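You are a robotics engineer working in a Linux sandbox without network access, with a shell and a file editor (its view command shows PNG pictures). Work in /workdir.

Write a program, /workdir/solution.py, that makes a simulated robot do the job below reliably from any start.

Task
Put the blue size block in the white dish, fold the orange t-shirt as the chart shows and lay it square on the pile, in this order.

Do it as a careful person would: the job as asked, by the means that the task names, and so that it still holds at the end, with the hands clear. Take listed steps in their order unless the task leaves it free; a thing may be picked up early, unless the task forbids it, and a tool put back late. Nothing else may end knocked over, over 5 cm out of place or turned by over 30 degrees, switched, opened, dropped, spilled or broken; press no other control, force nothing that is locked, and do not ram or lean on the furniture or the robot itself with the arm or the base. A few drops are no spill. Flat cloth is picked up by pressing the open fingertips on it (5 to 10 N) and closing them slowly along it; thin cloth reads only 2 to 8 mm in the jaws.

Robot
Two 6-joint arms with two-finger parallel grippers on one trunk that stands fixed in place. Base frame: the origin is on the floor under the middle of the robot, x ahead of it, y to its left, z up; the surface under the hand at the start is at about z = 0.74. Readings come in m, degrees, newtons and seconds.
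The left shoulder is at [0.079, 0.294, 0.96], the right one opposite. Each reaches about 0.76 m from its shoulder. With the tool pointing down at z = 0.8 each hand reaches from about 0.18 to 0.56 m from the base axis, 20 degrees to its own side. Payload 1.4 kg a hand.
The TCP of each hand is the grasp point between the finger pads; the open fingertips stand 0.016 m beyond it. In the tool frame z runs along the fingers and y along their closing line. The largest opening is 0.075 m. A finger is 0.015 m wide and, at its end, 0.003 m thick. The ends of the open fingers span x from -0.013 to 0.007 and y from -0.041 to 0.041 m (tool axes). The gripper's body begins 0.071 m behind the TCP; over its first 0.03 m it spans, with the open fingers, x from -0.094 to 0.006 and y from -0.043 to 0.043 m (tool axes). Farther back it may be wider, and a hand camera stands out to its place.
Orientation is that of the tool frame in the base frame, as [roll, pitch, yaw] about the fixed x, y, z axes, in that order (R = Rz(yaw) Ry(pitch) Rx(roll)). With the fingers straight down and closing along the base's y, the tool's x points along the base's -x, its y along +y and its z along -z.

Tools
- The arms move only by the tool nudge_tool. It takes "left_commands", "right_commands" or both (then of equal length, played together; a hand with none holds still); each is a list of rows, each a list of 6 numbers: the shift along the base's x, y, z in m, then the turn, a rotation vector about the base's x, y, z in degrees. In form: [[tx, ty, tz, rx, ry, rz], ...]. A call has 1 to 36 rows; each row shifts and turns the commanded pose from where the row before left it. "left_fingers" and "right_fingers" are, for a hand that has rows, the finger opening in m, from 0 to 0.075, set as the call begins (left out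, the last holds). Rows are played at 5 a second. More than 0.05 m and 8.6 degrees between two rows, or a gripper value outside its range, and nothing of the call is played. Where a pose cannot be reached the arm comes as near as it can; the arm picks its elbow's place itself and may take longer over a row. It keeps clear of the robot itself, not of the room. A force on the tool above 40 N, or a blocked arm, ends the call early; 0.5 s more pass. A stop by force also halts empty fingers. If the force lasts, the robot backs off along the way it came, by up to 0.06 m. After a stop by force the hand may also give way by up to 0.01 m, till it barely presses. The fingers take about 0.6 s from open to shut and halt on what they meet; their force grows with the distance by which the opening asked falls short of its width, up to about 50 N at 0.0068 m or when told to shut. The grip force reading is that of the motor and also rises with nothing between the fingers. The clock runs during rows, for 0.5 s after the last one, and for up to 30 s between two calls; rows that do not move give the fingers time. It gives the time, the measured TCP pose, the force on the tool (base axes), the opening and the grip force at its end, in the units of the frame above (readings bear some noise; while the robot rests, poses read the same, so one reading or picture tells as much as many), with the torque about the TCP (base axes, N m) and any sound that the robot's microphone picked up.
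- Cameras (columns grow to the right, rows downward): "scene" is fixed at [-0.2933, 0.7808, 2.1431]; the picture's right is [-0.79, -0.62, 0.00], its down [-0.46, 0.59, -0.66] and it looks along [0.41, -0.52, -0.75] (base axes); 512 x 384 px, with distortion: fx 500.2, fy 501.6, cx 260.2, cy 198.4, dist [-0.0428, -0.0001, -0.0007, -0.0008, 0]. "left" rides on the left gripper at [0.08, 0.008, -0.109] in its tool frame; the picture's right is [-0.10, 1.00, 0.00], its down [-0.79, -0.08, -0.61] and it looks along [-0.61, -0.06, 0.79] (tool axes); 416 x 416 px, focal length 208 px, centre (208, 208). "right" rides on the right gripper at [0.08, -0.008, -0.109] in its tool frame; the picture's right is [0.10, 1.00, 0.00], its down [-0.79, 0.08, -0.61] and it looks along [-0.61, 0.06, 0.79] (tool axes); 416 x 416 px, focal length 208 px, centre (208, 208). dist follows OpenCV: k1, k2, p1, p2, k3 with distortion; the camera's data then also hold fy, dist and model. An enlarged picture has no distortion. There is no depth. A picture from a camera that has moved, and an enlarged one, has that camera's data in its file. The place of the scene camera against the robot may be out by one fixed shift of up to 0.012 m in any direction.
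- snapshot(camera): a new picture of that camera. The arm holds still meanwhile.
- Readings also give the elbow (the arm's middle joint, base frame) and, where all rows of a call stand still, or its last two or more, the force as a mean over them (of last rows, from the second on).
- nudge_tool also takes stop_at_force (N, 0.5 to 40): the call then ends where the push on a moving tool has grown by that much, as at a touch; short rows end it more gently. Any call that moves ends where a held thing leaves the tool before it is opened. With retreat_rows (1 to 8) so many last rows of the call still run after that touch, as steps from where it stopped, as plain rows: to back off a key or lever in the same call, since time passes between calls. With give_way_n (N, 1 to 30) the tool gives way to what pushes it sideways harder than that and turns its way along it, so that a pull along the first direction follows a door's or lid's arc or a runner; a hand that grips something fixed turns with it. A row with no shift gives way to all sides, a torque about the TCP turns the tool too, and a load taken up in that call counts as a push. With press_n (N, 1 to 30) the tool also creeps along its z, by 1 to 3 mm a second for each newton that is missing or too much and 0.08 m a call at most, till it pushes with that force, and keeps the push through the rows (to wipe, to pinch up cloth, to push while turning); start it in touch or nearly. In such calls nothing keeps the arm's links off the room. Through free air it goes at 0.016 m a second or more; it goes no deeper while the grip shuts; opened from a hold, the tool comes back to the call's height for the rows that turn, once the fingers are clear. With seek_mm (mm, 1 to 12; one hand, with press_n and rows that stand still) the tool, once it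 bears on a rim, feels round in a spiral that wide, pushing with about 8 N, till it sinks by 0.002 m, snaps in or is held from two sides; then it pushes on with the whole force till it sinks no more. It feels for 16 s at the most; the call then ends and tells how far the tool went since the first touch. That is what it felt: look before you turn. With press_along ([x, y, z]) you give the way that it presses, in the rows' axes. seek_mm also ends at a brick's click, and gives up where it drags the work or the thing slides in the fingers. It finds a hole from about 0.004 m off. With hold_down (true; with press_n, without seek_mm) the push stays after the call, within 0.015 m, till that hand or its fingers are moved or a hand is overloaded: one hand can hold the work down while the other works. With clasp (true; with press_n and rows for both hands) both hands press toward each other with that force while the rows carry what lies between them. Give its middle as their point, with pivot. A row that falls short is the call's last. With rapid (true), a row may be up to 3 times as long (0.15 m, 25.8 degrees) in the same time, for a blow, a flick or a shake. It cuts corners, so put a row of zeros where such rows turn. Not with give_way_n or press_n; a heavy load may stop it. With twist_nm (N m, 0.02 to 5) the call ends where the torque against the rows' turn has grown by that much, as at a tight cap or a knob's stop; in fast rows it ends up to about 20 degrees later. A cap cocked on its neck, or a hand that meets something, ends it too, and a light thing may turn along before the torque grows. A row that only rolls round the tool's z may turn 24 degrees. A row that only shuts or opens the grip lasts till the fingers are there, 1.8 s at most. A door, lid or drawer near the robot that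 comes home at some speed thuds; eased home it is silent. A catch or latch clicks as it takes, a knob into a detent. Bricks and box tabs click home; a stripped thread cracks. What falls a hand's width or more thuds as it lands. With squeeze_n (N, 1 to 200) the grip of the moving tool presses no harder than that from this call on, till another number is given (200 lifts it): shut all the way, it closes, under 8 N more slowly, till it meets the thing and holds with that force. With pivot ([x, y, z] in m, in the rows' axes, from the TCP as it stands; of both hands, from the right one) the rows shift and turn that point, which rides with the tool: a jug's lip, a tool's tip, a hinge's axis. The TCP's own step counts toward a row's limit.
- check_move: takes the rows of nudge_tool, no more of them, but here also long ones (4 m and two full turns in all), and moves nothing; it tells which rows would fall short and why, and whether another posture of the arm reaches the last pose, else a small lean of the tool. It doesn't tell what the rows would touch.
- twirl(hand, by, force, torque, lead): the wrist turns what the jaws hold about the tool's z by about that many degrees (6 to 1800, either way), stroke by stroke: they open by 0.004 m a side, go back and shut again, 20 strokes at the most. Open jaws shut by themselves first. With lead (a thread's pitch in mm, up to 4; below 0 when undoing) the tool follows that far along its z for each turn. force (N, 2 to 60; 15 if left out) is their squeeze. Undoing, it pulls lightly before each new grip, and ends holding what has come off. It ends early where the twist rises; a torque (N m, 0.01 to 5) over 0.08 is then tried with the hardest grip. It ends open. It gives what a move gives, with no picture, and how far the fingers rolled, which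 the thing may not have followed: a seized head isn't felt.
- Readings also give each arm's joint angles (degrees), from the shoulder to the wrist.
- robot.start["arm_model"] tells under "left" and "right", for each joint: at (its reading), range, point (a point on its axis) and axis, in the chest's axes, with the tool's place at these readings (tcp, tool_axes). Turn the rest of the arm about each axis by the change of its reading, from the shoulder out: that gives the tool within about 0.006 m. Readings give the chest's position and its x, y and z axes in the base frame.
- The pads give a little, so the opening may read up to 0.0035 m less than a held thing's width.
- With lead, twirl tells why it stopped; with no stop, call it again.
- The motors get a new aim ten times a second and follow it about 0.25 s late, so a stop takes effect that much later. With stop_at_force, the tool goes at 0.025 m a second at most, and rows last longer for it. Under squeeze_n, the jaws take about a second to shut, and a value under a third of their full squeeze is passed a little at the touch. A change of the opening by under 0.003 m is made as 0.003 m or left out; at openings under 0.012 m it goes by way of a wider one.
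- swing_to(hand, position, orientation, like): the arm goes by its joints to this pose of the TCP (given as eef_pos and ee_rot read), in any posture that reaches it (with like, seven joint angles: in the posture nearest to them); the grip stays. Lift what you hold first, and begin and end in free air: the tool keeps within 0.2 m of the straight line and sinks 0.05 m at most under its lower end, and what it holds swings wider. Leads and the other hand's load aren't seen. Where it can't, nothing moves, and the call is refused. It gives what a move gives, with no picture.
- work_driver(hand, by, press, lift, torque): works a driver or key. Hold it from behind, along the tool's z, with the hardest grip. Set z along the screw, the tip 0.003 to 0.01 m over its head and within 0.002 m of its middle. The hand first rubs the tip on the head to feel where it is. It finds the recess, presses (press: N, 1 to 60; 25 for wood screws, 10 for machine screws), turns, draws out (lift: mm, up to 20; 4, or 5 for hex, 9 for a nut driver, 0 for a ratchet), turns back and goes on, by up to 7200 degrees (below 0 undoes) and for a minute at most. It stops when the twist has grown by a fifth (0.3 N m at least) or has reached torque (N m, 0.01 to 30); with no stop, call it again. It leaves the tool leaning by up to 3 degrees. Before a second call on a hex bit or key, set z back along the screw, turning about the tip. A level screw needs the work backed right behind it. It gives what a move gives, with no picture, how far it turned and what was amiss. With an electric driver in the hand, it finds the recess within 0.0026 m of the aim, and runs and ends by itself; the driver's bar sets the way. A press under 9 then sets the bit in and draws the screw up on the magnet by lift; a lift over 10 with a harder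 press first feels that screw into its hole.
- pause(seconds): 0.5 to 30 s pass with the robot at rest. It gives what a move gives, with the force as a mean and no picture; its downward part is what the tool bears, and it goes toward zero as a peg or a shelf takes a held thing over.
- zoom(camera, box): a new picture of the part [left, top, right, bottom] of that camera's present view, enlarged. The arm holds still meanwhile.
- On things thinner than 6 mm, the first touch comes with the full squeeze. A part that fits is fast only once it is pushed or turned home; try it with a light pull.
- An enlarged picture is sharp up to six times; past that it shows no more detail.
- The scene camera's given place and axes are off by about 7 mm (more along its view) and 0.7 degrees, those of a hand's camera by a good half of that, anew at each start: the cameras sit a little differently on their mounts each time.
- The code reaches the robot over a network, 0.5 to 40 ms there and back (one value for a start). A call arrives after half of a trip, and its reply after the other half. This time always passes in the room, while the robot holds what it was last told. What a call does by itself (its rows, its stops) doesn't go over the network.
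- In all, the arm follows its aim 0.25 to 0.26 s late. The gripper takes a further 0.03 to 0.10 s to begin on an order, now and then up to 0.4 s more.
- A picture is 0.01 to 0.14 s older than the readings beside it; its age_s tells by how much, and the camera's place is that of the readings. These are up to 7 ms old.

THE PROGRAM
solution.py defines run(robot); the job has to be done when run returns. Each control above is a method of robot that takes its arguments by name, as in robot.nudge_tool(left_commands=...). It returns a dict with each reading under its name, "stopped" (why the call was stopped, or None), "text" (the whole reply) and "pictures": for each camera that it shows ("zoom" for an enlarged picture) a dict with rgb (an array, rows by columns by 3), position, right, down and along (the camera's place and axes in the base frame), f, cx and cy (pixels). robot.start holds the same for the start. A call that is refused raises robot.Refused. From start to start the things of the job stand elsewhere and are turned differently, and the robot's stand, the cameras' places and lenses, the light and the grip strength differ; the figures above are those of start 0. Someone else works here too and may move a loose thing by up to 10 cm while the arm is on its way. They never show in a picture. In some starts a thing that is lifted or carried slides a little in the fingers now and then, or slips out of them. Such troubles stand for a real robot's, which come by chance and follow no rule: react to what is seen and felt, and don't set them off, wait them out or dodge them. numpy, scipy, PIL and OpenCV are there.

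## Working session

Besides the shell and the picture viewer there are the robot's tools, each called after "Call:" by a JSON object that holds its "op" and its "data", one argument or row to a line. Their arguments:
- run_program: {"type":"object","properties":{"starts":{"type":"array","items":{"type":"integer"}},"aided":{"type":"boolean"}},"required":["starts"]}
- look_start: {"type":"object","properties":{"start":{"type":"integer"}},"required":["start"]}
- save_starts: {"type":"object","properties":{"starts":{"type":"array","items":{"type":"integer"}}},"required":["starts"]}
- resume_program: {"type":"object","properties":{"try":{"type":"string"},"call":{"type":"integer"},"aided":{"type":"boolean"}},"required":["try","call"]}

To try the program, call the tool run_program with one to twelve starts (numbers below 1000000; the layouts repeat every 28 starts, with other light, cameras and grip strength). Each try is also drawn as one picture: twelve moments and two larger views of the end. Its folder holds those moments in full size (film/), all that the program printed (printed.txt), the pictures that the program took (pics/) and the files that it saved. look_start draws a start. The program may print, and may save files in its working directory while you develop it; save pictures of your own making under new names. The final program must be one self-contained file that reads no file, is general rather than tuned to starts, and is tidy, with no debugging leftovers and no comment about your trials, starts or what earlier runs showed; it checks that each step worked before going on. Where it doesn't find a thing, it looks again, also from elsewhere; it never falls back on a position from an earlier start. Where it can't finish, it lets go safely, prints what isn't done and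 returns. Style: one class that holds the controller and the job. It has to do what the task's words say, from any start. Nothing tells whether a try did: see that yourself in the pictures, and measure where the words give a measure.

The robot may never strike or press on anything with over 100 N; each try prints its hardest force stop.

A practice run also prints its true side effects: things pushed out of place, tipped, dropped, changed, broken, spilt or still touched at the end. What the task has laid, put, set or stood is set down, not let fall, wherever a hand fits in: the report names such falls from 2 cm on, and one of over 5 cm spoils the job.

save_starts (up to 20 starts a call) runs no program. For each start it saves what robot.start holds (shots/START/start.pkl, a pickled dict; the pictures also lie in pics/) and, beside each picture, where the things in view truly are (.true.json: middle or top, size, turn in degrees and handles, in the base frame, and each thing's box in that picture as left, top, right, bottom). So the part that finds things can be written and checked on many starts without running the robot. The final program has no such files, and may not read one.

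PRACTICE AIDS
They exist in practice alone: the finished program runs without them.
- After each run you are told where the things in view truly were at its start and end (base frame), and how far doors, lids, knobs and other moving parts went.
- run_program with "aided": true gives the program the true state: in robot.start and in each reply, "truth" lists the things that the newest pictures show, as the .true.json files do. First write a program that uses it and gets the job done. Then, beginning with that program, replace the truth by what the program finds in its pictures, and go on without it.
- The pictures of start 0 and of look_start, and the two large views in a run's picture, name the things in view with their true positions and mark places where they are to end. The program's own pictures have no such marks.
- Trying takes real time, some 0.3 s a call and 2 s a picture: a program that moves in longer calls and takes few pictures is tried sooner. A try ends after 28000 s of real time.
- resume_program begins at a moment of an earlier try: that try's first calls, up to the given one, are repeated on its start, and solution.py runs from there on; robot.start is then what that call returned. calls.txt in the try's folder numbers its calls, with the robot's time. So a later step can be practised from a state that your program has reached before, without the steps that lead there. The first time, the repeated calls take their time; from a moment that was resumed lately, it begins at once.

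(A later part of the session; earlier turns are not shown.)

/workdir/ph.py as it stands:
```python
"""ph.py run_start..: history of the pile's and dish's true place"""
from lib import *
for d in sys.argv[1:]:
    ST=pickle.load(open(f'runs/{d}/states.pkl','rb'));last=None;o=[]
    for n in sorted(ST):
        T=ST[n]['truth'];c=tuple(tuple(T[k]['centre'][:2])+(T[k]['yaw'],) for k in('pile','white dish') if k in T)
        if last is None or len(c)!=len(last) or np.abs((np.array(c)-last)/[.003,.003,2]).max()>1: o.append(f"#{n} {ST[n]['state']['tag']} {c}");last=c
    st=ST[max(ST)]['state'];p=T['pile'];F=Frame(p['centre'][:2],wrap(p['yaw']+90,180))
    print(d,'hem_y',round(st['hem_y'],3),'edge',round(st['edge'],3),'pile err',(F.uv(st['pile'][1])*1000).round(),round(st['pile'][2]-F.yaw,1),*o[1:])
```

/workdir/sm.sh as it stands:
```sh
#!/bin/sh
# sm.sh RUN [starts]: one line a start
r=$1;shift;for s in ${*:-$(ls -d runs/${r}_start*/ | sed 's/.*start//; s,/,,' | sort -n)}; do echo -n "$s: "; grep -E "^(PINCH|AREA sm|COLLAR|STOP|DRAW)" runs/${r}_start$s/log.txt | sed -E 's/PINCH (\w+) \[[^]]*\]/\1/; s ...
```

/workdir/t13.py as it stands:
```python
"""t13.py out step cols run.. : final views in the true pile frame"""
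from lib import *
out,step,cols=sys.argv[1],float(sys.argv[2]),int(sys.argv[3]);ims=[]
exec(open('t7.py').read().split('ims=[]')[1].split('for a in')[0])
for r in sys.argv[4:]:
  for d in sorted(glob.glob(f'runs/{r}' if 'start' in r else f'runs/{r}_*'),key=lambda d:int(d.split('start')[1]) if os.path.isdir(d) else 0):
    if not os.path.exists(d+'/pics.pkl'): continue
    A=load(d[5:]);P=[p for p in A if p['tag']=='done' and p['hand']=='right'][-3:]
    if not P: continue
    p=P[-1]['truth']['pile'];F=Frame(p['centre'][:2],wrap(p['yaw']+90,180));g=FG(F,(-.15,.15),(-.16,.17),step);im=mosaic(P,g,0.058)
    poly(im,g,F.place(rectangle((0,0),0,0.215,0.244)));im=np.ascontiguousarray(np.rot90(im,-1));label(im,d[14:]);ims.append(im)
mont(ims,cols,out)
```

```bash
cd /workdir && python3 m2.py 039; ./sm.sh 039 | cut -c1-220; ls -d tries/039* 2>/dev/null || ls -d */039* | head -20
```

```text
start102 mid [2, 0] N [-12, 131] out [-13, -13] [0, -24] [-5, 4] [2, 5] top 824 len 0.258 l5/6.5 r10/6.1
start112 mid [4, 1] N [11, 128] out [-14, -19] [-2, -16] [-36, 12] [11, -13] top 819 len 0.252 l3/6.2 r9/6.6
start118 mid [-3, -5] N [5, 125] out [-9, -22] [-4, -20] [-20, 4] [-9, -8] top 820 len 0.25 l4/7.8 r6/6.9
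start119 mid [-6, -4] N [4, 123] out [-8, -15] [-15, -16] [-2, -7] [-1, -11] top 823 len 0.249 l5/7.4 r7/5.8
start121 mid [-2, -14] N [-1, 120] out [-8, -5] [-9, -3] [-16, -7] [1, -25] top 816 len 0.246 l5/8.3 r6/6.4
start122 mid [-4, 6] N [-7, 129] out [-14, -20] [-12, -24] [-7, 11] [-5, 6] top 822 len 0.252 l6/7.4 r4/6.3
start124 mid [-2, 0] N [13, 127] out [-7, -23] [-6, -19] [-23, 7] [4, -20] top 821 len 0.248 l6/6.8 r7/6.8
start126 mid [-4, -17] N [8, 120] out [-13, 0] [-5, -6] [-12, -13] [-5, -16] top 822 len 0.249 l7/6.5 r7/6.5
start127 mid [8, -29] N [29, 107] out [-12, -1] [-2, 25] [-22, -16] [12, -40] top 818 len 0.25 l5/7.4 r6/7.4
start128 mid [-12, -11] N [-14, 120] out [3, -21] [-21, -14] [-9, -10] [-10, -16] top 823 len 0.245 l8/7.8 r7/8.2
start129 mid [-6, -9] N [3, 123] out [-8, -13] [-9, -11] [9, -29] [-12, -19] top 818 len 0.247 l5/7.0 r6/6.6
start131 mid [0, -1] N [0, 119] out [-18, -16] [0, -23] [-9, -10] [-8, -4] top 820 len 0.248 l7/6.5 r8/7.2
102: sh 3.1,DRAW,sh 3.4,H1 2.0,A.155,A.166,flat 3.7 3.4,one 2.7 3.4,st 3.7,STOP stR out of reach,st 3.4, [.231 .224] .231,pk 6.5,pk 6.1,
112: sh 5.5,DRAW,sh 3.1,H1 2.3,A.164,A.165,STOP flat stopped in row 20 (left hand): the,flat 2.7 3.1,one 4.3 2.3,st 3.1,st 5.1, [.234 .233] .229,pk 6.2,pk 6.6,
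118: sh 2.9,DRAW,sh 2.9,H1 1.9,A.168,A.171,flat 2.6 2.9,one 3.5 3.4,st 5.0,st 3.5, [.232 .232] .235,pk 7.8,pk 6.9,
119: sh 3.4,DRAW,sh 4.1,H1 2.9,A.166,A.167,flat 3.8 6.0,one 3.1 2.9,st 3.8,st 5.8, [.252 .261] .259,pk 7.4,pk 5.8,
121: sh 2.7,DRAW,sh 3.0,H1 3.1,A.16,A.166,flat 2.3 3.6,one 4.5 3.6,st 4.5,st 5.2, [.237 .232] .231,pk 8.3,pk 6.4,
122: sh 3.4,DRAW,sh 3.2,H1 2.1,A.164,A.166,flat 2.7 3.0,one 4.0 1.9,st 4.2,st 4.0, [.233 .223] .229,pk 7.4,pk 6.3,
124: sh 3.4,DRAW,sh 2.8,H1 2.5,A.167,A.166,flat 2.5 3.1,one 2.8 2.8,st 3.4,st 4.3, [.245 .248] .248,pk 6.8,pk 6.8,
126: sh 4.3,DRAW,sh 3.6,H1 1.8,A.165,A.169,flat 2.9 3.2,one 5.4 2.2,st 3.6,st 3.6, [.235 .233] .236,pk 6.5,pk 6.5,
127: sh 5.9,DRAW,sh 2.7,H1 2.0,A.162,A.166,flat 3.5 2.7,one 3.1 3.1,st 3.9,st 3.5, [.238 .236] .241,pk 7.4,pk 7.4,
128: sh 2.7,DRAW,sh 3.8,H1 2.9,A.167,A.166,flat 4.9 5.3,one 3.8 2.7,st 4.4,st 4.2, [.237 .24 ] .237,pk 7.8,pk 8.2,
129: sh 3.5,DRAW,sh 2.3,H1 3.1,A.165,A.166,flat 2.3 2.7,one 3.5 2.0,st 3.5,st 3.9, [.249 .256] .257,pk 7.0,pk 6.6,
131: sh 4.2,DRAW,STOP sh stopped in row 7 (left hand): the fo,sh 2.7,H1 1.9,A.167,A.17,flat 3.0 3.0,one 3.4 2.3,st 4.2,st 3.8, [.242 .25 ] .246,pk 6.5,pk 7.2,
runs/039_start102
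runs/039_start112
runs/039_start118
runs/039_start119
runs/039_start121
runs/039_start122
runs/039_start124
runs/039_start126
runs/039_start127
runs/039_start128
runs/039_start129
runs/039_start131
```

```bash
cd /workdir && wc -l src/*.py && cat src/e_cloth.py
```

```text
  256 src/a_geom.py
  121 src/b_see.py
  179 src/b_things.py
  267 src/c_ctrl.py
  155 src/d_job.py
  304 src/e_cloth.py
    4 src/z_run.py
 1286 total

    def carry(self, *legs, rest=0):
        """A move of hands that hold cloth, and must still hold it afterwards."""
        stopped = self.move(*legs, rest=rest)
        if not self.holds(*[hand for hand in HANDS if self.opening[hand] == 0]):
            raise Trouble("the shirt slipped out of the fingers")
        if stopped:
            raise Trouble(f"a move with the shirt was stopped: {stopped}")

    def take(self, find_spots, opening, depth=0.007, thickness=(0.0012, 0.02)):
        """Pinch the cloth at the spots that a look finds, till each hand holds this much of it. Returns the tools' axes."""
        for attempt in range(8):
            spots = find_spots()
            tools = self.pinch(spots, opening, depth)
            gaps = [self.gap(hand) for hand in spots]
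            least, most = thickness[0] if attempt < 2 else 0.0012, thickness[1] + 0.00007 * attempt
            if least < min(gaps) and max(gaps) < most:
                return tools
            self.lift_off(spots, opening)
            opening += 0.003 if max(gaps) < most else -0.003
        raise Trouble("the shirt could not be pinched")

    # ------------------------------------------------------------ spreading

    def cuff_in(self, pictures):
        return find_cuff(find_cloth(pictures, self.pile))

    def sleeve_spot(self):
        def look(cuff):
            return [self.look_at("left", at((max(cuff.origin[0], 0.2), cuff.origin[1]), 0), cuff.yaw, -10, 0.3)]

        self.cuff = self.track("sleeve", self.cuff_in, look, self.cuff)
        return {"left": (self.cuff.place([-0.026, 0.03]), pointing(self.cuff.yaw))}

    def draw_out(self, first):
        """Hang the shirt from the left hand, which rises by way of a first point, and draw it out on the table."""
        def left(dy, height):
            return {"left": (at((max(0.38, self.edge + 0.14), self.hem_y + dy), height), pointing(0))}, 0.25

        self.carry(({"left": (first, pointing(0)), "right": PARKED["right"]}, 0.25), left(0, 0.535), left(-0.1, 0.595), rest=5)
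        self.carry(left(-0.03, 0.535), left(0.09, 0.5), left(0.2, 0.45), left(0.34, 0.35), left(0.56, 0.185))

    def hem_spot(self):
        """The corner that trails farthest from the left hand; where it lies tucked in, the shirt is drawn out anew."""
        sleeve = self.aim["left"][0]
        for least in (0.45, 0.445, 0.435, 0.3):
            cloth = find_cloth(self.look_around(Frame(sleeve[:2] + [-0.05, -0.45], 0)), self.pile)
            tip = find_tip(cloth, -92) if cloth.any() else sleeve[:2]
            way = sleeve[:2] - tip
            if np.linalg.norm(way) > least:
                return {"right": (tip + 0.009 * unit(way), pointing(bearing(way)))}
            self.draw_out(sleeve + [0, -0.24, 0.28])
        raise Trouble("the shirt's hem was not found")

    def shake_out(self):
        """Take the shirt by a sleeve, draw it out, and take the hem corner that trails."""
        self.park("right")
        self.take(self.sleeve_spot, 0.035)
        self.draw_out(at(self.aim["left"][0], 0.135))
        self.take(self.hem_spot, 0.048, thickness=(0.0022, 0.02))

    def lay_out(self):
        """Hang the shirt between the sleeve and the hem corner, and lay it down doubled along that diagonal."""
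        def both(place, yaw, span, height):
            return {"right": (at(place, height), pointing(50)),
                    "left": (at(place + span * heading(yaw), height), pointing(yaw - 70))}

        end = np.array([np.interp(self.edge, (0.17, 0.27), (0.34, 0.395)),
                        self.hem_y + np.interp(self.hem_y, (0.07, 0.13), (0.055, 0.015))])
        start = np.array([max(end[0] - 0.14, 0.2), end[1] + 0.15])
        self.carry((both(np.array([0.33, end[1] + 0.02]), 88, 0.42, 0.265), 0.25),
                   (both(np.array([0.28, end[1] + 0.04]), 88, 0.545, 0.4), 0.2))
        span = np.linalg.norm(self.true_pose("left")[0] - self.true_pose("right")[0]) - 0.005
        self.carry((both(start, 88, span, 0.4), 0.2), (both(start, 88, span, 0.335), 0.15), rest=1)
        self.carry(*[(both(start + share * (end - start), 88 - 40 * share, span, height), 0.25)
                     for share, height in ((0.2, 0.285), (0.5, 0.205), (0.8, 0.095), (1, 0.02))])
        self.lift_off(["left"], WIDE, height=0.12)

    def flap_spot(self):
        guess = Frame(self.aim["right"][0][:2] + [-0.013, 0.315], 0)
        corner = find_flap_corner(self.look(left=(at(guess.origin + [0.01, 0], 0.13), pointing(0))), guess)
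        return {"left": (corner.place([0.016, 0.019]), pointing(-42))}

    def open_flap(self):
        """Take the hem corner that lies folded over the diagonal, turn it over, and draw the shirt flat by both corners."""
        near, near_tool = self.aim["right"]
        tools = dict(self.take(self.flap_spot, 0.026, depth=0.003, thickness=(0.0012, 0.00315)), right=near_tool)
        x = min(0.49, self.edge + 0.29)
        self.shirt = Frame((x, self.hem_y - 0.015), bearing([near[0] + 0.14 - x, 0.4]))
        corners = {"left": self.shirt.place([0.132, 0.043]), "right": self.shirt.place([-0.148, 0.022])}
        starts = {hand: self.aim[hand][0][:2] for hand in HANDS}

        def both(share, height, drawn):
            goals = {"left": corners["left"] + [0, 0.05 * (1 - drawn)], "right": corners["right"]}
            shares = {"left": share, "right": drawn}
            return {hand: (at(starts[hand] + shares[hand] * (goals[hand] - starts[hand]), height if hand == "left" else 0.015),
                           tools[hand]) for hand in HANDS}, 0.15

        self.carry(both(0.08, 0.06, 0), both(0.45, 0.11, 0), both(0.8, 0.07, 0), both(1, 0.03, 0.2), both(1, 0.014, 1))
        self.lift_off(HANDS, 0.04, dict.fromkeys(HANDS, -0.03 * self.shirt.axes[1]), height=0.12)

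    def look_at_shirt(self, middle):
        """The cells that the shirt covers; its middle is expected at this (u, v)."""
        for shift in (0.0, 0.08):
            cloth = self.overview(*self.shirt.place(middle) + shift)
            if area(cloth) > 0.03:
                return cloth
        raise Trouble("the shirt was not seen where it was laid")

    def smooth(self):
        """Stroke the pleats out toward the hem, till the shirt covers as much as its pattern."""
        for strokes in range(3):
            cloth = self.look_at_shirt([0, 0.24])
            if area(cloth) < 0.1:
                raise Trouble("the shirt does not lie spread")
            self.shirt = fit_pattern(WORK_PLACE.outline(cloth)[::2], self.shirt)
            if strokes and area(cloth) > 0.155:
                return
            self.wipe((-0.03, 0.27), [(0.0, 0.09), (0.05, -0.03)], [(-0.09, 0.08), (-0.19, -0.03)])

    def spread(self):
        """Spread the shirt face down, with its hem toward the pile."""
        self.shake_out()
        self.lay_out()
        self.open_flap()
        self.smooth()

    # ------------------------------------------------------------ folding

    def take_side(self, side):
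        """Pinch hem corner and sleeve tip on the near (-1) or far (1) side. Returns their (u, v) and the tools' axes."""
        tips = {}

        def find_spots():
            cloth = self.look_at_shirt([0.01 + 0.02 * side, 0.24])
            outline = WORK_PLACE.outline(cloth)[::2]
            self.shirt = fit_pattern(outline[self.shirt.uv(outline)[:, 0] > (-0.06 if side > 0 else -1)], self.shirt)
            uv = self.shirt.uv(WORK_PLACE.places[cloth])
            hem, sleeve = uv[uv[:, 1] < 0.1], uv[uv[:, 1] > 0.2]
            if min(len(hem), len(sleeve)) == 0 or side > 0 and uv[:, 0].min() < -0.18:
                raise Trouble("the shirt does not lie ready for folding its side in")
            tips.update(right=hem[(hem @ [side, -0.7]).argmax()], left=sleeve[(sleeve @ [side, 0.2]).argmax()])
            if side > 0:
                right, left = self.shirt.place([tips["right"] + [-0.011, 0.012], tips["left"] + [-0.011, -0.007]])
                axes = pointing(outward("left", left), 25)
                return {"left": (left, axes), "right": (right, self.reaching_axes((at(left, 0), axes), right))}
            tips["left"][0] += max(max(self.edge + 0.016, NEAREST - 0.015) - self.shirt.place(tips["left"])[0], 0)
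            spots = {"right": self.shirt.place(tips["right"] + [0.013, 0.014]), "left": self.shirt.place(tips["left"] + [0.015, 0])}
            return {hand: (spots[hand], pointing(self.shirt.yaw - 90 - 90 * SIDE[hand])) for hand in HANDS}

        return tips, self.take(find_spots, 0.054 if side > 0 else 0.044)

    def turn_side_over(self, side, lands, tools):
        """Swing the held side over, to these (u, v), and let go."""
        starts = {hand: self.shirt.uv(self.aim[hand][0]) for hand in HANDS}

        def swung(hand, share):
            way = lands[hand] - starts[hand]
            height = 0.002 + 0.012 * share + 0.35 * abs(way[0]) * np.sin(np.pi * share)
            lean = 35 * share if hand == "left" and side < 0 else 0
            return (at(self.shirt.place(starts[hand] + way * (1 - np.cos(np.pi * share)) / 2), height),
                    leaning(self.shirt.yaw + 90, lean) @ tools[hand])

        self.carry(*[({hand: swung(hand, share) for hand in HANDS}, 0.2) for share in np.arange(1, 7) / 6])
        self.lift_off(HANDS, 0.03, {"right": -side * 0.025 * self.shirt.axes[0]})

    def fold_near_side(self):
        """Draw the shirt within reach of both hands by its near side, and fold that in."""
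        tips, tools = self.take_side(-1)
        hem_u, hem_v = np.clip(tips["right"], (-0.175, -0.01), (-0.14, 0.05)) + [0.028, 0.014]
        sleeve_u, sleeve_v = np.clip(tips["left"], (-0.26, 0.33), (-0.19, 0.38)) + [0.016, 0]
        self.shirt = Frame((0.42 - 0.32 * self.hem_y, self.hem_y + 0.003), 87 - 38 * self.hem_y)
        grips = {"right": (hem_u, hem_v), "left": (sleeve_u, sleeve_v)}
        self.carry(({hand: (at(self.aim[hand][0], 0.014), tools[hand]) for hand in HANDS}, 0.1),
                   ({hand: (at(self.shirt.place(grips[hand]), 0.014), tools[hand]) for hand in HANDS}, 0.15))
        self.turn_side_over(-1, {"right": (-0.176 - hem_u, hem_v), "left": (-0.227 - sleeve_u, sleeve_v - 0.008)}, tools)

    def fold_far_side(self):
        """Fold the far side in, so far that the shirt gets as wide as the pile, and a little narrower at the hem."""
        self.wipe((0.01, 0.24), [(0.085, 0.075), (0.19, -0.03)])
        tips, tools = self.take_side(1)
        (hem_u, hem_v), (sleeve_u, sleeve_v) = tips["right"], tips["left"]
        # The more cloth the fingers have gathered, the less far it has to go.
        hem_way = np.interp(self.gap("right"), (0.0018, 0.0024, 0.0034, 0.0045), (0.182, 0.208, 0.214, 0.24))
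        sleeve_way = np.interp(self.gap("left"), (0.0022, 0.0057), (0.294, 0.316))
        self.turn_side_over(1, {"right": (min(hem_way - hem_u, hem_u - 0.08), hem_v + 0.025),
                                "left": (sleeve_way - sleeve_u, sleeve_v - 0.007)}, tools)

    def corner_spot(self, hand, axes, height, inset):
        """Where a hand pinches its corner of the folded shirt's lower end."""
        side = SIDE[hand]
        place = self.shirt.place([0.055 * side, 0.035])
        picture = self.look_at(hand, at(place, 0), -20 if hand == "left" else 40, self.lean_for(hand, place) - 8, 0.28)
        u, v = self.shirt.uv(WORK_PLACE.places[orange_cells([picture], self.pile, height)]).T
        across = 0.055
        for _ in range(2):
            end = np.clip(np.median(extent(v, side * u, across + np.array([-0.006, 0, 0.006]))[0]), -0.07, 0.03)
            across = np.clip(np.median(extent(side * u, v, end + np.array([0.03, 0.04, 0.05]))[1]) - 0.022, 0.04, 0.09)
        return {hand: (self.shirt.place([side * across, end + inset]), axes)}

    def take_end(self, expected, left_yaw, tilt, opening, height, thickness):
        """Take the folded shirt by the corners of its lower end. Returns its length, the hands' (u, v) and axes."""
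        self.shirt, width, length = fit_band(WORK_PLACE.places[self.look_at_shirt([0.01, 0.08 + expected / 3])], self.shirt.yaw)
        if abs(length - expected) > 0.06 or abs(width - PILE[1]) > 0.06:
            raise Trouble(f"the shirt measures {width:.2f} by {length:.2f} m after folding")
        yaw = self.shirt.yaw

        def take_corner(hand, axes):
            return self.take(lambda: self.corner_spot(hand, leaning(yaw, tilt) @ axes, height, 0.039 - opening / 2),
                             opening, 0.009, (thickness, 0.02))

        tools = take_corner("left", pointing(yaw - 90 + left_yaw))
        self.carry(({"left": (at(self.aim["left"][0], 0.016), leaning(yaw, -50) @ tools["left"])}, 0.1))
        tools.update(take_corner("right", pointing(yaw - 88, 15)))
        tools = {"left": leaning(yaw, -33) @ tools["left"], "right": leaning(yaw, 15) @ tools["right"]}
        return length, {hand: self.shirt.uv(self.aim[hand][0])[0] + 0.002 * SIDE[hand] for hand in HANDS}, tools

    def fold_in_half(self):
        """Lift the hem, draw the shirt toward the pile by it, and lay it up to the collar."""
        length, across, tools = self.take_end(LENGTH, -5, 4, 0.048, 0.008, 0.00265)
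        strip = self.shirt

        def both(v, height):
            return {hand: (at(strip.place([across[hand], v]), height), tools[hand]) for hand in HANDS}, 0.15

        crease = self.hem_y - 0.025 - strip.origin[1]
        self.carry(both(0.01, 0.08), both(0.02, 0.18), both(crease - 0.085, 0.225), rest=1)
        nearer = crease + 0.244 - self.collar_of(strip, crease + 0.244)
        crease, way = crease - nearer, length - 0.282 - nearer
        self.carry(both(crease - 0.01, 0.19), both(crease + 0.45 * way, 0.145), both(crease + 0.8 * way, 0.075),
                   both(crease + way, 0.028))
        self.lift_off(HANDS, 0.02, dict.fromkeys(HANDS, 0.05 * strip.axes[1]))
        self.shirt = Frame(strip.place([0, crease]), strip.yaw)

    def collar_of(self, strip, expected):
        """How far along the strip its collar ends: as the right hand sees it, unless the hanging part hides it."""
        u, v = strip.uv(WORK_PLACE.places[find_cloth([self.snap("right")], self.pile, 0.008)]).T
        seen = v[np.abs(u) < 0.08].max(initial=-1)
        return seen if -0.045 < seen - expected < 0.025 else expected

    def look_at_pile(self):
        self.park("left")
        return [self.look(right=(at(self.pile.origin + shift, 0.29), pointing(yaw)))[0]
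                for shift, yaw in (((0.0, 0.0), 0), ((-0.1, 0.08), 0), ((-0.06, -0.08), 15))]

    def stack(self):
        """Lift the folded shirt by its crease, turn it, and lay it face up on the pile, collar first."""
        self.find_pile_in(self.look_at_pile())
        length, across, tools = self.take_end(LENGTH / 2, -15, 9, 0.056, 0.012, 0.0038)
        packet, goal = self.shirt, Frame(self.pile.place([-0.001, 0.008 - length / 2]), self.pile.yaw)
        last = {"left": pointing(goal.yaw + 50), "right": pointing(goal.yaw + 80, 25)}

        def both(v, height):
            return {hand: (at(packet.place([across[hand], v]), height), tools[hand]) for hand in HANDS}, 0.15

        def turned(share):
            middle = packet.origin * (1 - share) + goal.place([0, 0.29]) * share
            line = heading((packet.yaw - 90) * (1 - share) + (goal.yaw + 90) * share)
            return {hand: (at(middle + across[hand] * line, 0.29), self.between((middle, tools[hand]), (middle, last[hand]), share)[1])
                    for hand in HANDS}, 0.15

        def over_pile(v, height):
            return {hand: (at(goal.place([-across[hand], v]), height), last[hand]) for hand in HANDS}, 0.1

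        self.carry(both(0.02, 0.085), both(0.025, 0.185), both(0.0, 0.29))
        self.carry(*[turned(share) for share in (0.25, 0.5, 0.75, 1)], rest=3)
        self.carry(over_pile(0.275, 0.24), over_pile(0.21, 0.2), over_pile(0.155, 0.155), over_pile(0.1, 0.1),
                   over_pile(0.053, 0.066))
        self.lift_off(HANDS, 0.02, dict.fromkeys(HANDS, -0.04 * goal.axes[1]))

    def check_pile(self):
        """The shirt must show its print on top of the pile, and not hang over."""
        grid = around(self.pile.origin, 0.2)
        orange = largest_patch(layers(self.look_at_pile(), grid, 0.05, orangeness).min(0).filled(0) > 0.5)
        beyond = (np.abs(self.pile.uv(grid.places)) - PILE[1::-1] / 2).max(-1)
        if beyond[orange].max(initial=0) > 0.025 or not 0.5 < orange[beyond < -0.03].mean() < 0.97:
            raise Trouble("the shirt does not lie square and face up on the pile")

    # ------------------------------------------------------------ the whole job

    def let_go(self):
        """Set what is held down where it was taken, and take the hands away."""
        self.take_up_readings()
        held = {hand: self.taken[hand] for hand in HANDS if self.opening[hand] == 0}
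        for rise, speed in ((0.07, 0.2), (0.008, 0.06)):
            self.move(({hand: (place + rise * UP, axes) for hand, (place, axes) in held.items()}, speed))
        self.lift_off(HANDS, WIDE)
        self.park(*HANDS)

    def work(self):
        undone = ["put the block in the dish", "fold the shirt", "lay it on the pile"]
        try:
            pictures = self.take_stock()
            self.move_block(pictures)
            undone.pop(0)
            self.cuff = self.search("sleeve", self.cuff_in, pictures)
            for step in (self.spread, self.fold_near_side, self.fold_far_side, self.fold_in_half):
                step()
            undone.pop(0)
            self.stack()
            self.check_pile()
        except (Trouble, self.robot.Refused) as trouble:
            print(f"Not done: {', '.join(undone)} ({trouble}).")
            self.let_go()
```

```bash
cd /workdir && python3 t13.py v/b.png 0.0012 6 039; python3 sk.py 039; python3 ph.py 039_start127 039_start126 039_start121 039_start128 | cut -c1-250; cat src/d_job.py
```

```text
039_102    84.1   19.1  -90.0   11.9    7.2   21.5    6.5    6.1    0.1  -15.1    6.3  -17.1  -16.2
039_112    85.1   10.7  -84.9   31.2  -20.5   33.0    6.2    6.6    3.9    7.6   40.7   -3.7    5.7
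039_118    76.9   18.8  -77.6   17.2    1.6    8.8    7.8    6.9   -4.0    4.2   13.0   -9.6   -1.7
039_119    83.4   15.5  -83.2   20.4   -5.0   11.0    7.4    5.8   -7.7    1.3   12.3   -4.3   -0.4
039_121    80.8   12.9  -79.2   21.2   -8.3   36.1    8.3    6.4   -3.7   -4.7   31.4    0.1    0.9
039_122    77.7   15.2  -72.4   13.7    1.5   15.4    7.4    6.3   -8.8  -12.2    3.2   -1.3  -13.4
039_124    83.8   14.3  -82.9   18.4   -4.1   13.2    6.8    6.8   -3.7    7.5   20.8   -5.5   -3.5
039_126    83.4   18.9  -81.1   19.2   -0.2   11.1    6.5    6.5   -4.9    7.8   18.8   -2.0   13.2
039_127    79.4   17.9  -75.6   16.9    1.0   11.4    7.4    7.4    6.7   26.1   37.5   -5.0   12.2
039_128    80.3   15.9  -68.2   11.5    4.3   28.3    7.8    8.2  -10.5  -13.3   15.0   -4.1    8.0
039_129    84.5   12.8  -74.9   22.2   -9.5   36.2    7.0    6.6   -5.5    3.1   39.3   -7.2  -16.2
039_131    79.5   16.8  -83.3   16.7    0.1    8.4    6.5    7.2   -2.2   -5.5    2.9   -8.4   11.4
cols ul vl ur vr dv N0 gl gr mid N N+N0 yaw pileyaw
[[ 0.17  0.01 -0.46  0.38 -0.26 -0.02 -0.39  0.02  1.    0.61  0.5  -0.26  0.26]
 [ 0.1  -0.01 -0.02  0.47 -0.34 -0.24 -0.11  0.1   0.61  1.    0.64  0.22  0.45]
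 [ 0.4  -0.57  0.11  0.7  -0.7   0.59  0.02  0.1   0.5   0.64  1.    0.32  0.14]]
[ 81.583  15.723 -79.442  18.371  -2.648  19.542   7.133   6.733  -3.361   0.562  20.104  -5.672  -0.004] [ 2.691  2.606  5.779  5.079  7.151 10.496  0.624  0.613  4.781 11.132 13.328  4.38  10.295]
039_start127 hem_y 0.02 edge 0.174 pile err [ 1. -2.] -0.8
039_start126 hem_y 0.037 edge 0.172 pile err [ 1. -5.] 0.2
039_start121 hem_y 0.02 edge 0.222 pile err [2. 0.] -1.1
039_start128 hem_y 0.024 edge 0.174 pile err [-1. -2.] -0.0

    def overview(self, x, y):
        """The cells that the shirt covers, seen from three places around (x, y)."""
        pictures = []
        for dx, dy in ((-0.19, -0.05), (0.0, 0.0), (-0.1, 0.14)):
            self.move(({"left": (at((x + dx, y + dy), 0.29), pointing(0)), "right": PARKED["right"]}, 0.25),
                      fingers={hand: WIDE for hand in HANDS if self.opening[hand] != WIDE}, rest=1)
            pictures.append(self.snap("left"))
        return find_cloth(pictures, self.pile)

    def search(self, name, finder, pictures):
        """What a finder finds in these pictures or, failing that, in new ones from all around."""
        found = finder(pictures)
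        for shift in (0.0, 0.03):
            if found is None:
                found = finder(self.survey(shift))
        if found is None:
            raise Trouble(f"the {name} was not found")
        return found

    def track(self, name, finder, look, last):
        """Where a thing is now: looks at where it was last seen, till two sightings agree."""
        for _ in range(4):
            seen = self.search(name, finder, look(last))
            if np.linalg.norm(seen.origin - last.origin) < 0.02:
                return seen
            last = seen
        raise Trouble(f"the {name} was not seen twice in one place")

    def keep_off(self, name, thing, size):
        """Keep the wrists clear of a thing, and have the shirt's hem lie to the left of it."""
        self.obstacles[name] = (at(thing.origin, 0), thing.yaw, size * [0.5, 0.5, 1] + [0.005, 0.007, 0])
        self.free_y = max(rectangle(thing.origin, thing.yaw, *size[:2])[:, 1].max(), self.free_y)
        self.hem_y = self.free_y + np.interp(self.free_y, (-0.055, -0.02), (0.095, 0.07))

    def find_pile_in(self, pictures):
        self.pile = self.search("pile", find_pile, pictures)
        self.keep_off("pile", self.pile, PILE)

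    def take_stock(self):
        """Learn the arms' errors, and find the table's edge and the pile. Returns the pictures."""
        pictures = self.survey()
        if not self.calibrate(pictures):
            pictures += self.survey(0.03)
            if not self.calibrate(pictures):
                raise Trouble("the cameras could not be calibrated")
        pictures = [self.corrected(picture) for picture in pictures]
        self.edge = self.search("table's edge", find_table_edge, pictures)
        self.find_pile_in(pictures)
        return pictures

    # ------------------------------------------------------------ the block

    def lift_off(self, hands, opening, sweep=None, height=0.09):
        """Open the fingers, brush them out of the cloth by a sweep for each hand, and rise."""
        ends = {hand: self.aim[hand][0] + np.r_[(sweep or {}).get(hand, (0, 0)), 0] for hand in hands}
        legs = [({hand: (np.maximum(ends[hand] + rise * UP, [NEAREST, -1, 0]), self.aim[hand][1]) for hand in hands}, speed)
                for rise, speed in ((0, 0.1), (height, 0.25))]
        self.move(*legs, fingers=dict.fromkeys(hands, opening), wait=1)

    @staticmethod
    def lean_for(hand, place):
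        """How far a hand leans outward to look at a place."""
        return np.interp(np.linalg.norm(place - shoulder(hand)[:2]), (0.3, 0.6), (5, 35))

    def look_around(self, thing):
        """Two pictures of a thing from the right hand."""
        return [self.look_at("right", at(thing.origin, thing.height + 0.02), outward("right", thing.origin) + aside,
                             self.lean_for("right", thing.origin), 0.27) for aside in (20, -20)]

    def pick_block(self, block, lean):
        """Take the block by its ends. Returns the tool's axes in the block's own frame, or None."""
        def over(height):
            return {"right": (at(block.origin, block.height + height), pointing(block.yaw, lean))}

        self.move((over(0.09), 0.25), (over(0.04), 0.12), (over(0.007), 0.05), rest=1)
        self.move(fingers={"right": 0.0})
        if abs(self.gap("right") - BLOCK[1]) > 0.008:
            self.lift_off(["right"], WIDE)
            return None
        held = turn(np.radians(-block.yaw) * UP) @ self.true_pose("right")[1]
        self.move((over(0.08), 0.15))
        return held

    def put_block(self, dish, held):
        """Set the held block down in the middle of the dish."""
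        def over(height):
            return {"right": (at(dish.origin, height), turn(np.radians(dish.yaw) * UP) @ held)}

        self.move((over(0.1), 0.2), (over(0.045), 0.12), rest=1)
        self.move((over(0.008), 0.03), rest=1)
        self.move((over(0.11), 0.15), fingers={"right": WIDE}, wait=3)

    def block_in(self, pictures):
        return find_block(pictures, self.pile)

    def move_block(self, pictures):
        self.park("left")
        dish, block = self.search("dish", find_dish, pictures), self.search("block", self.block_in, pictures)
        for _ in range(5):
            block = self.track("block", self.block_in, self.look_around, block)
            there = self.level_tools(right=(at(dish.origin, 0.01), pointing(dish.yaw)))["right"]
            held = self.pick_block(block, min(np.degrees(np.arccos(-there[2, 2])), 35))
            if held is None:
                continue
            dish = self.track("dish", find_dish, self.look_around, dish)
            if self.gap("right") > BLOCK[0] / 2:
                self.put_block(dish, held)
            else:
                self.lift_off(["right"], WIDE, height=0.02)
            pictures = self.look_around(dish)
            dish, block = self.search("dish", find_dish, pictures), self.search("block", self.block_in, pictures)
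            if block.height < PILE[2] and (np.abs(dish.uv(block.origin)) < (DISH - BLOCK)[1::-1] / 2).all():
                self.keep_off("dish", dish, DISH)
                return
        raise Trouble("the block is not in the dish")

    # ------------------------------------------------------------ handling cloth

    def press(self, spots, opening, depths):
        """Set the fingertips on the cloth at {hand: (place, axes)}, aimed these depths under where they touch."""
        tools = self.level_tools(**{hand: (at(xy, 0), axes) for hand, (xy, axes) in spots.items()})

        def over(height):
            return {hand: (at(spots[hand][0], height), tools[hand]) for hand in spots}

        self.move((over(0.07), 0.25), (over(0.022), 0.15), (over(-0.007), 0.03), fingers=dict.fromkeys(spots, opening))
        pressed = {hand: (np.r_[spots[hand][0], self.true_pose(hand)[0][2] - depths[hand]], tools[hand]) for hand in spots}
        if min(depths.values()) < 0.005:
            self.move((over(0.015), 0.1), (pressed, 0.03))
        return pressed

    def pinch(self, spots, opening, depth):
        """Press the open fingertips on the cloth and close them. Returns the tools' axes."""
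        pressed = self.press(spots, opening, dict.fromkeys(spots, depth))
        if self.move((pressed, 0.05), fingers=dict.fromkeys(spots, 0.0), rest=2):
            self.move(fingers=dict.fromkeys(spots, 0.0), rest=2)
        return {hand: axes for hand, (_, axes) in pressed.items()}

    def wipe(self, held, *strokes):
        """Stroke the shirt with the right hand between pairs of (u, v), while the left holds it down at another."""
        held = self.shirt.place(held)
        left = at(held, 0), pointing(outward("left", held))
        anchor = {"left": (held, left[1])}
        for stroke in strokes:
            start, end = np.maximum(self.shirt.place(stroke), [self.edge + 0.02, self.free_y + 0.04])
            axes = self.reaching_axes(left, *np.linspace(start, end, 5))
            place, axes = self.press({**anchor, "right": (start, axes)}, 0.02, {"left": 0.022, "right": 0.003})["right"]
            self.move(({"right": (np.r_[end, place[2]], axes)}, 0.08), ({"right": (at(end, 0.04), axes)}, 0.1))
            anchor = {}
        self.lift_off(HANDS, 0.02)

    def holds(self, *hands):
        return all(self.gap(hand) > 0.0012 for hand in hands)
```

View /workdir/v/b.png

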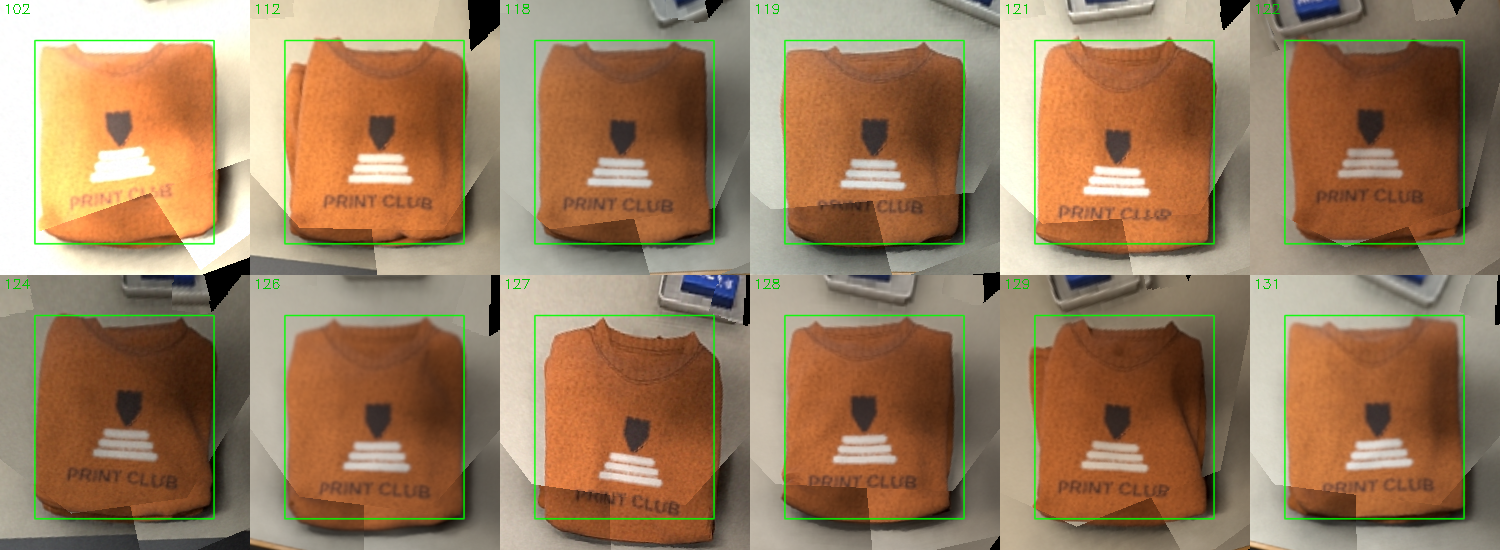

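```bash
cd /workdir && cat lg.sh; for s in 127 126 131 122; do echo == $s; tail -n 22 runs/039_start$s/printed.txt | cut -c1-260; done
```

```text
#!/bin/sh
# lg.sh run_start regex [hand]
case "$3" in l) F='s/\| r \[[^]]*\] e\[[^]]*\] gap\S*  y\S* l\S* t\S*//';; r) F='s/\| l \[[^]]*\] e\[[^]]*\] gap\S*  y\S* l\S* t\S*//';; *) F='';; esac
echo "== $1"; grep -E "$2" /workdir/runs/$1/log.txt | sed -E "s/ t[0-9.]+ rt[0-9]+//; $F; s/ +/ /g; s/\b0\././g" | cut -c1-${W:-200}
== 127
Not done: lay it on the pile (the shirt does not lie square and face up on the pile).
== 126
== 131
== 122
```

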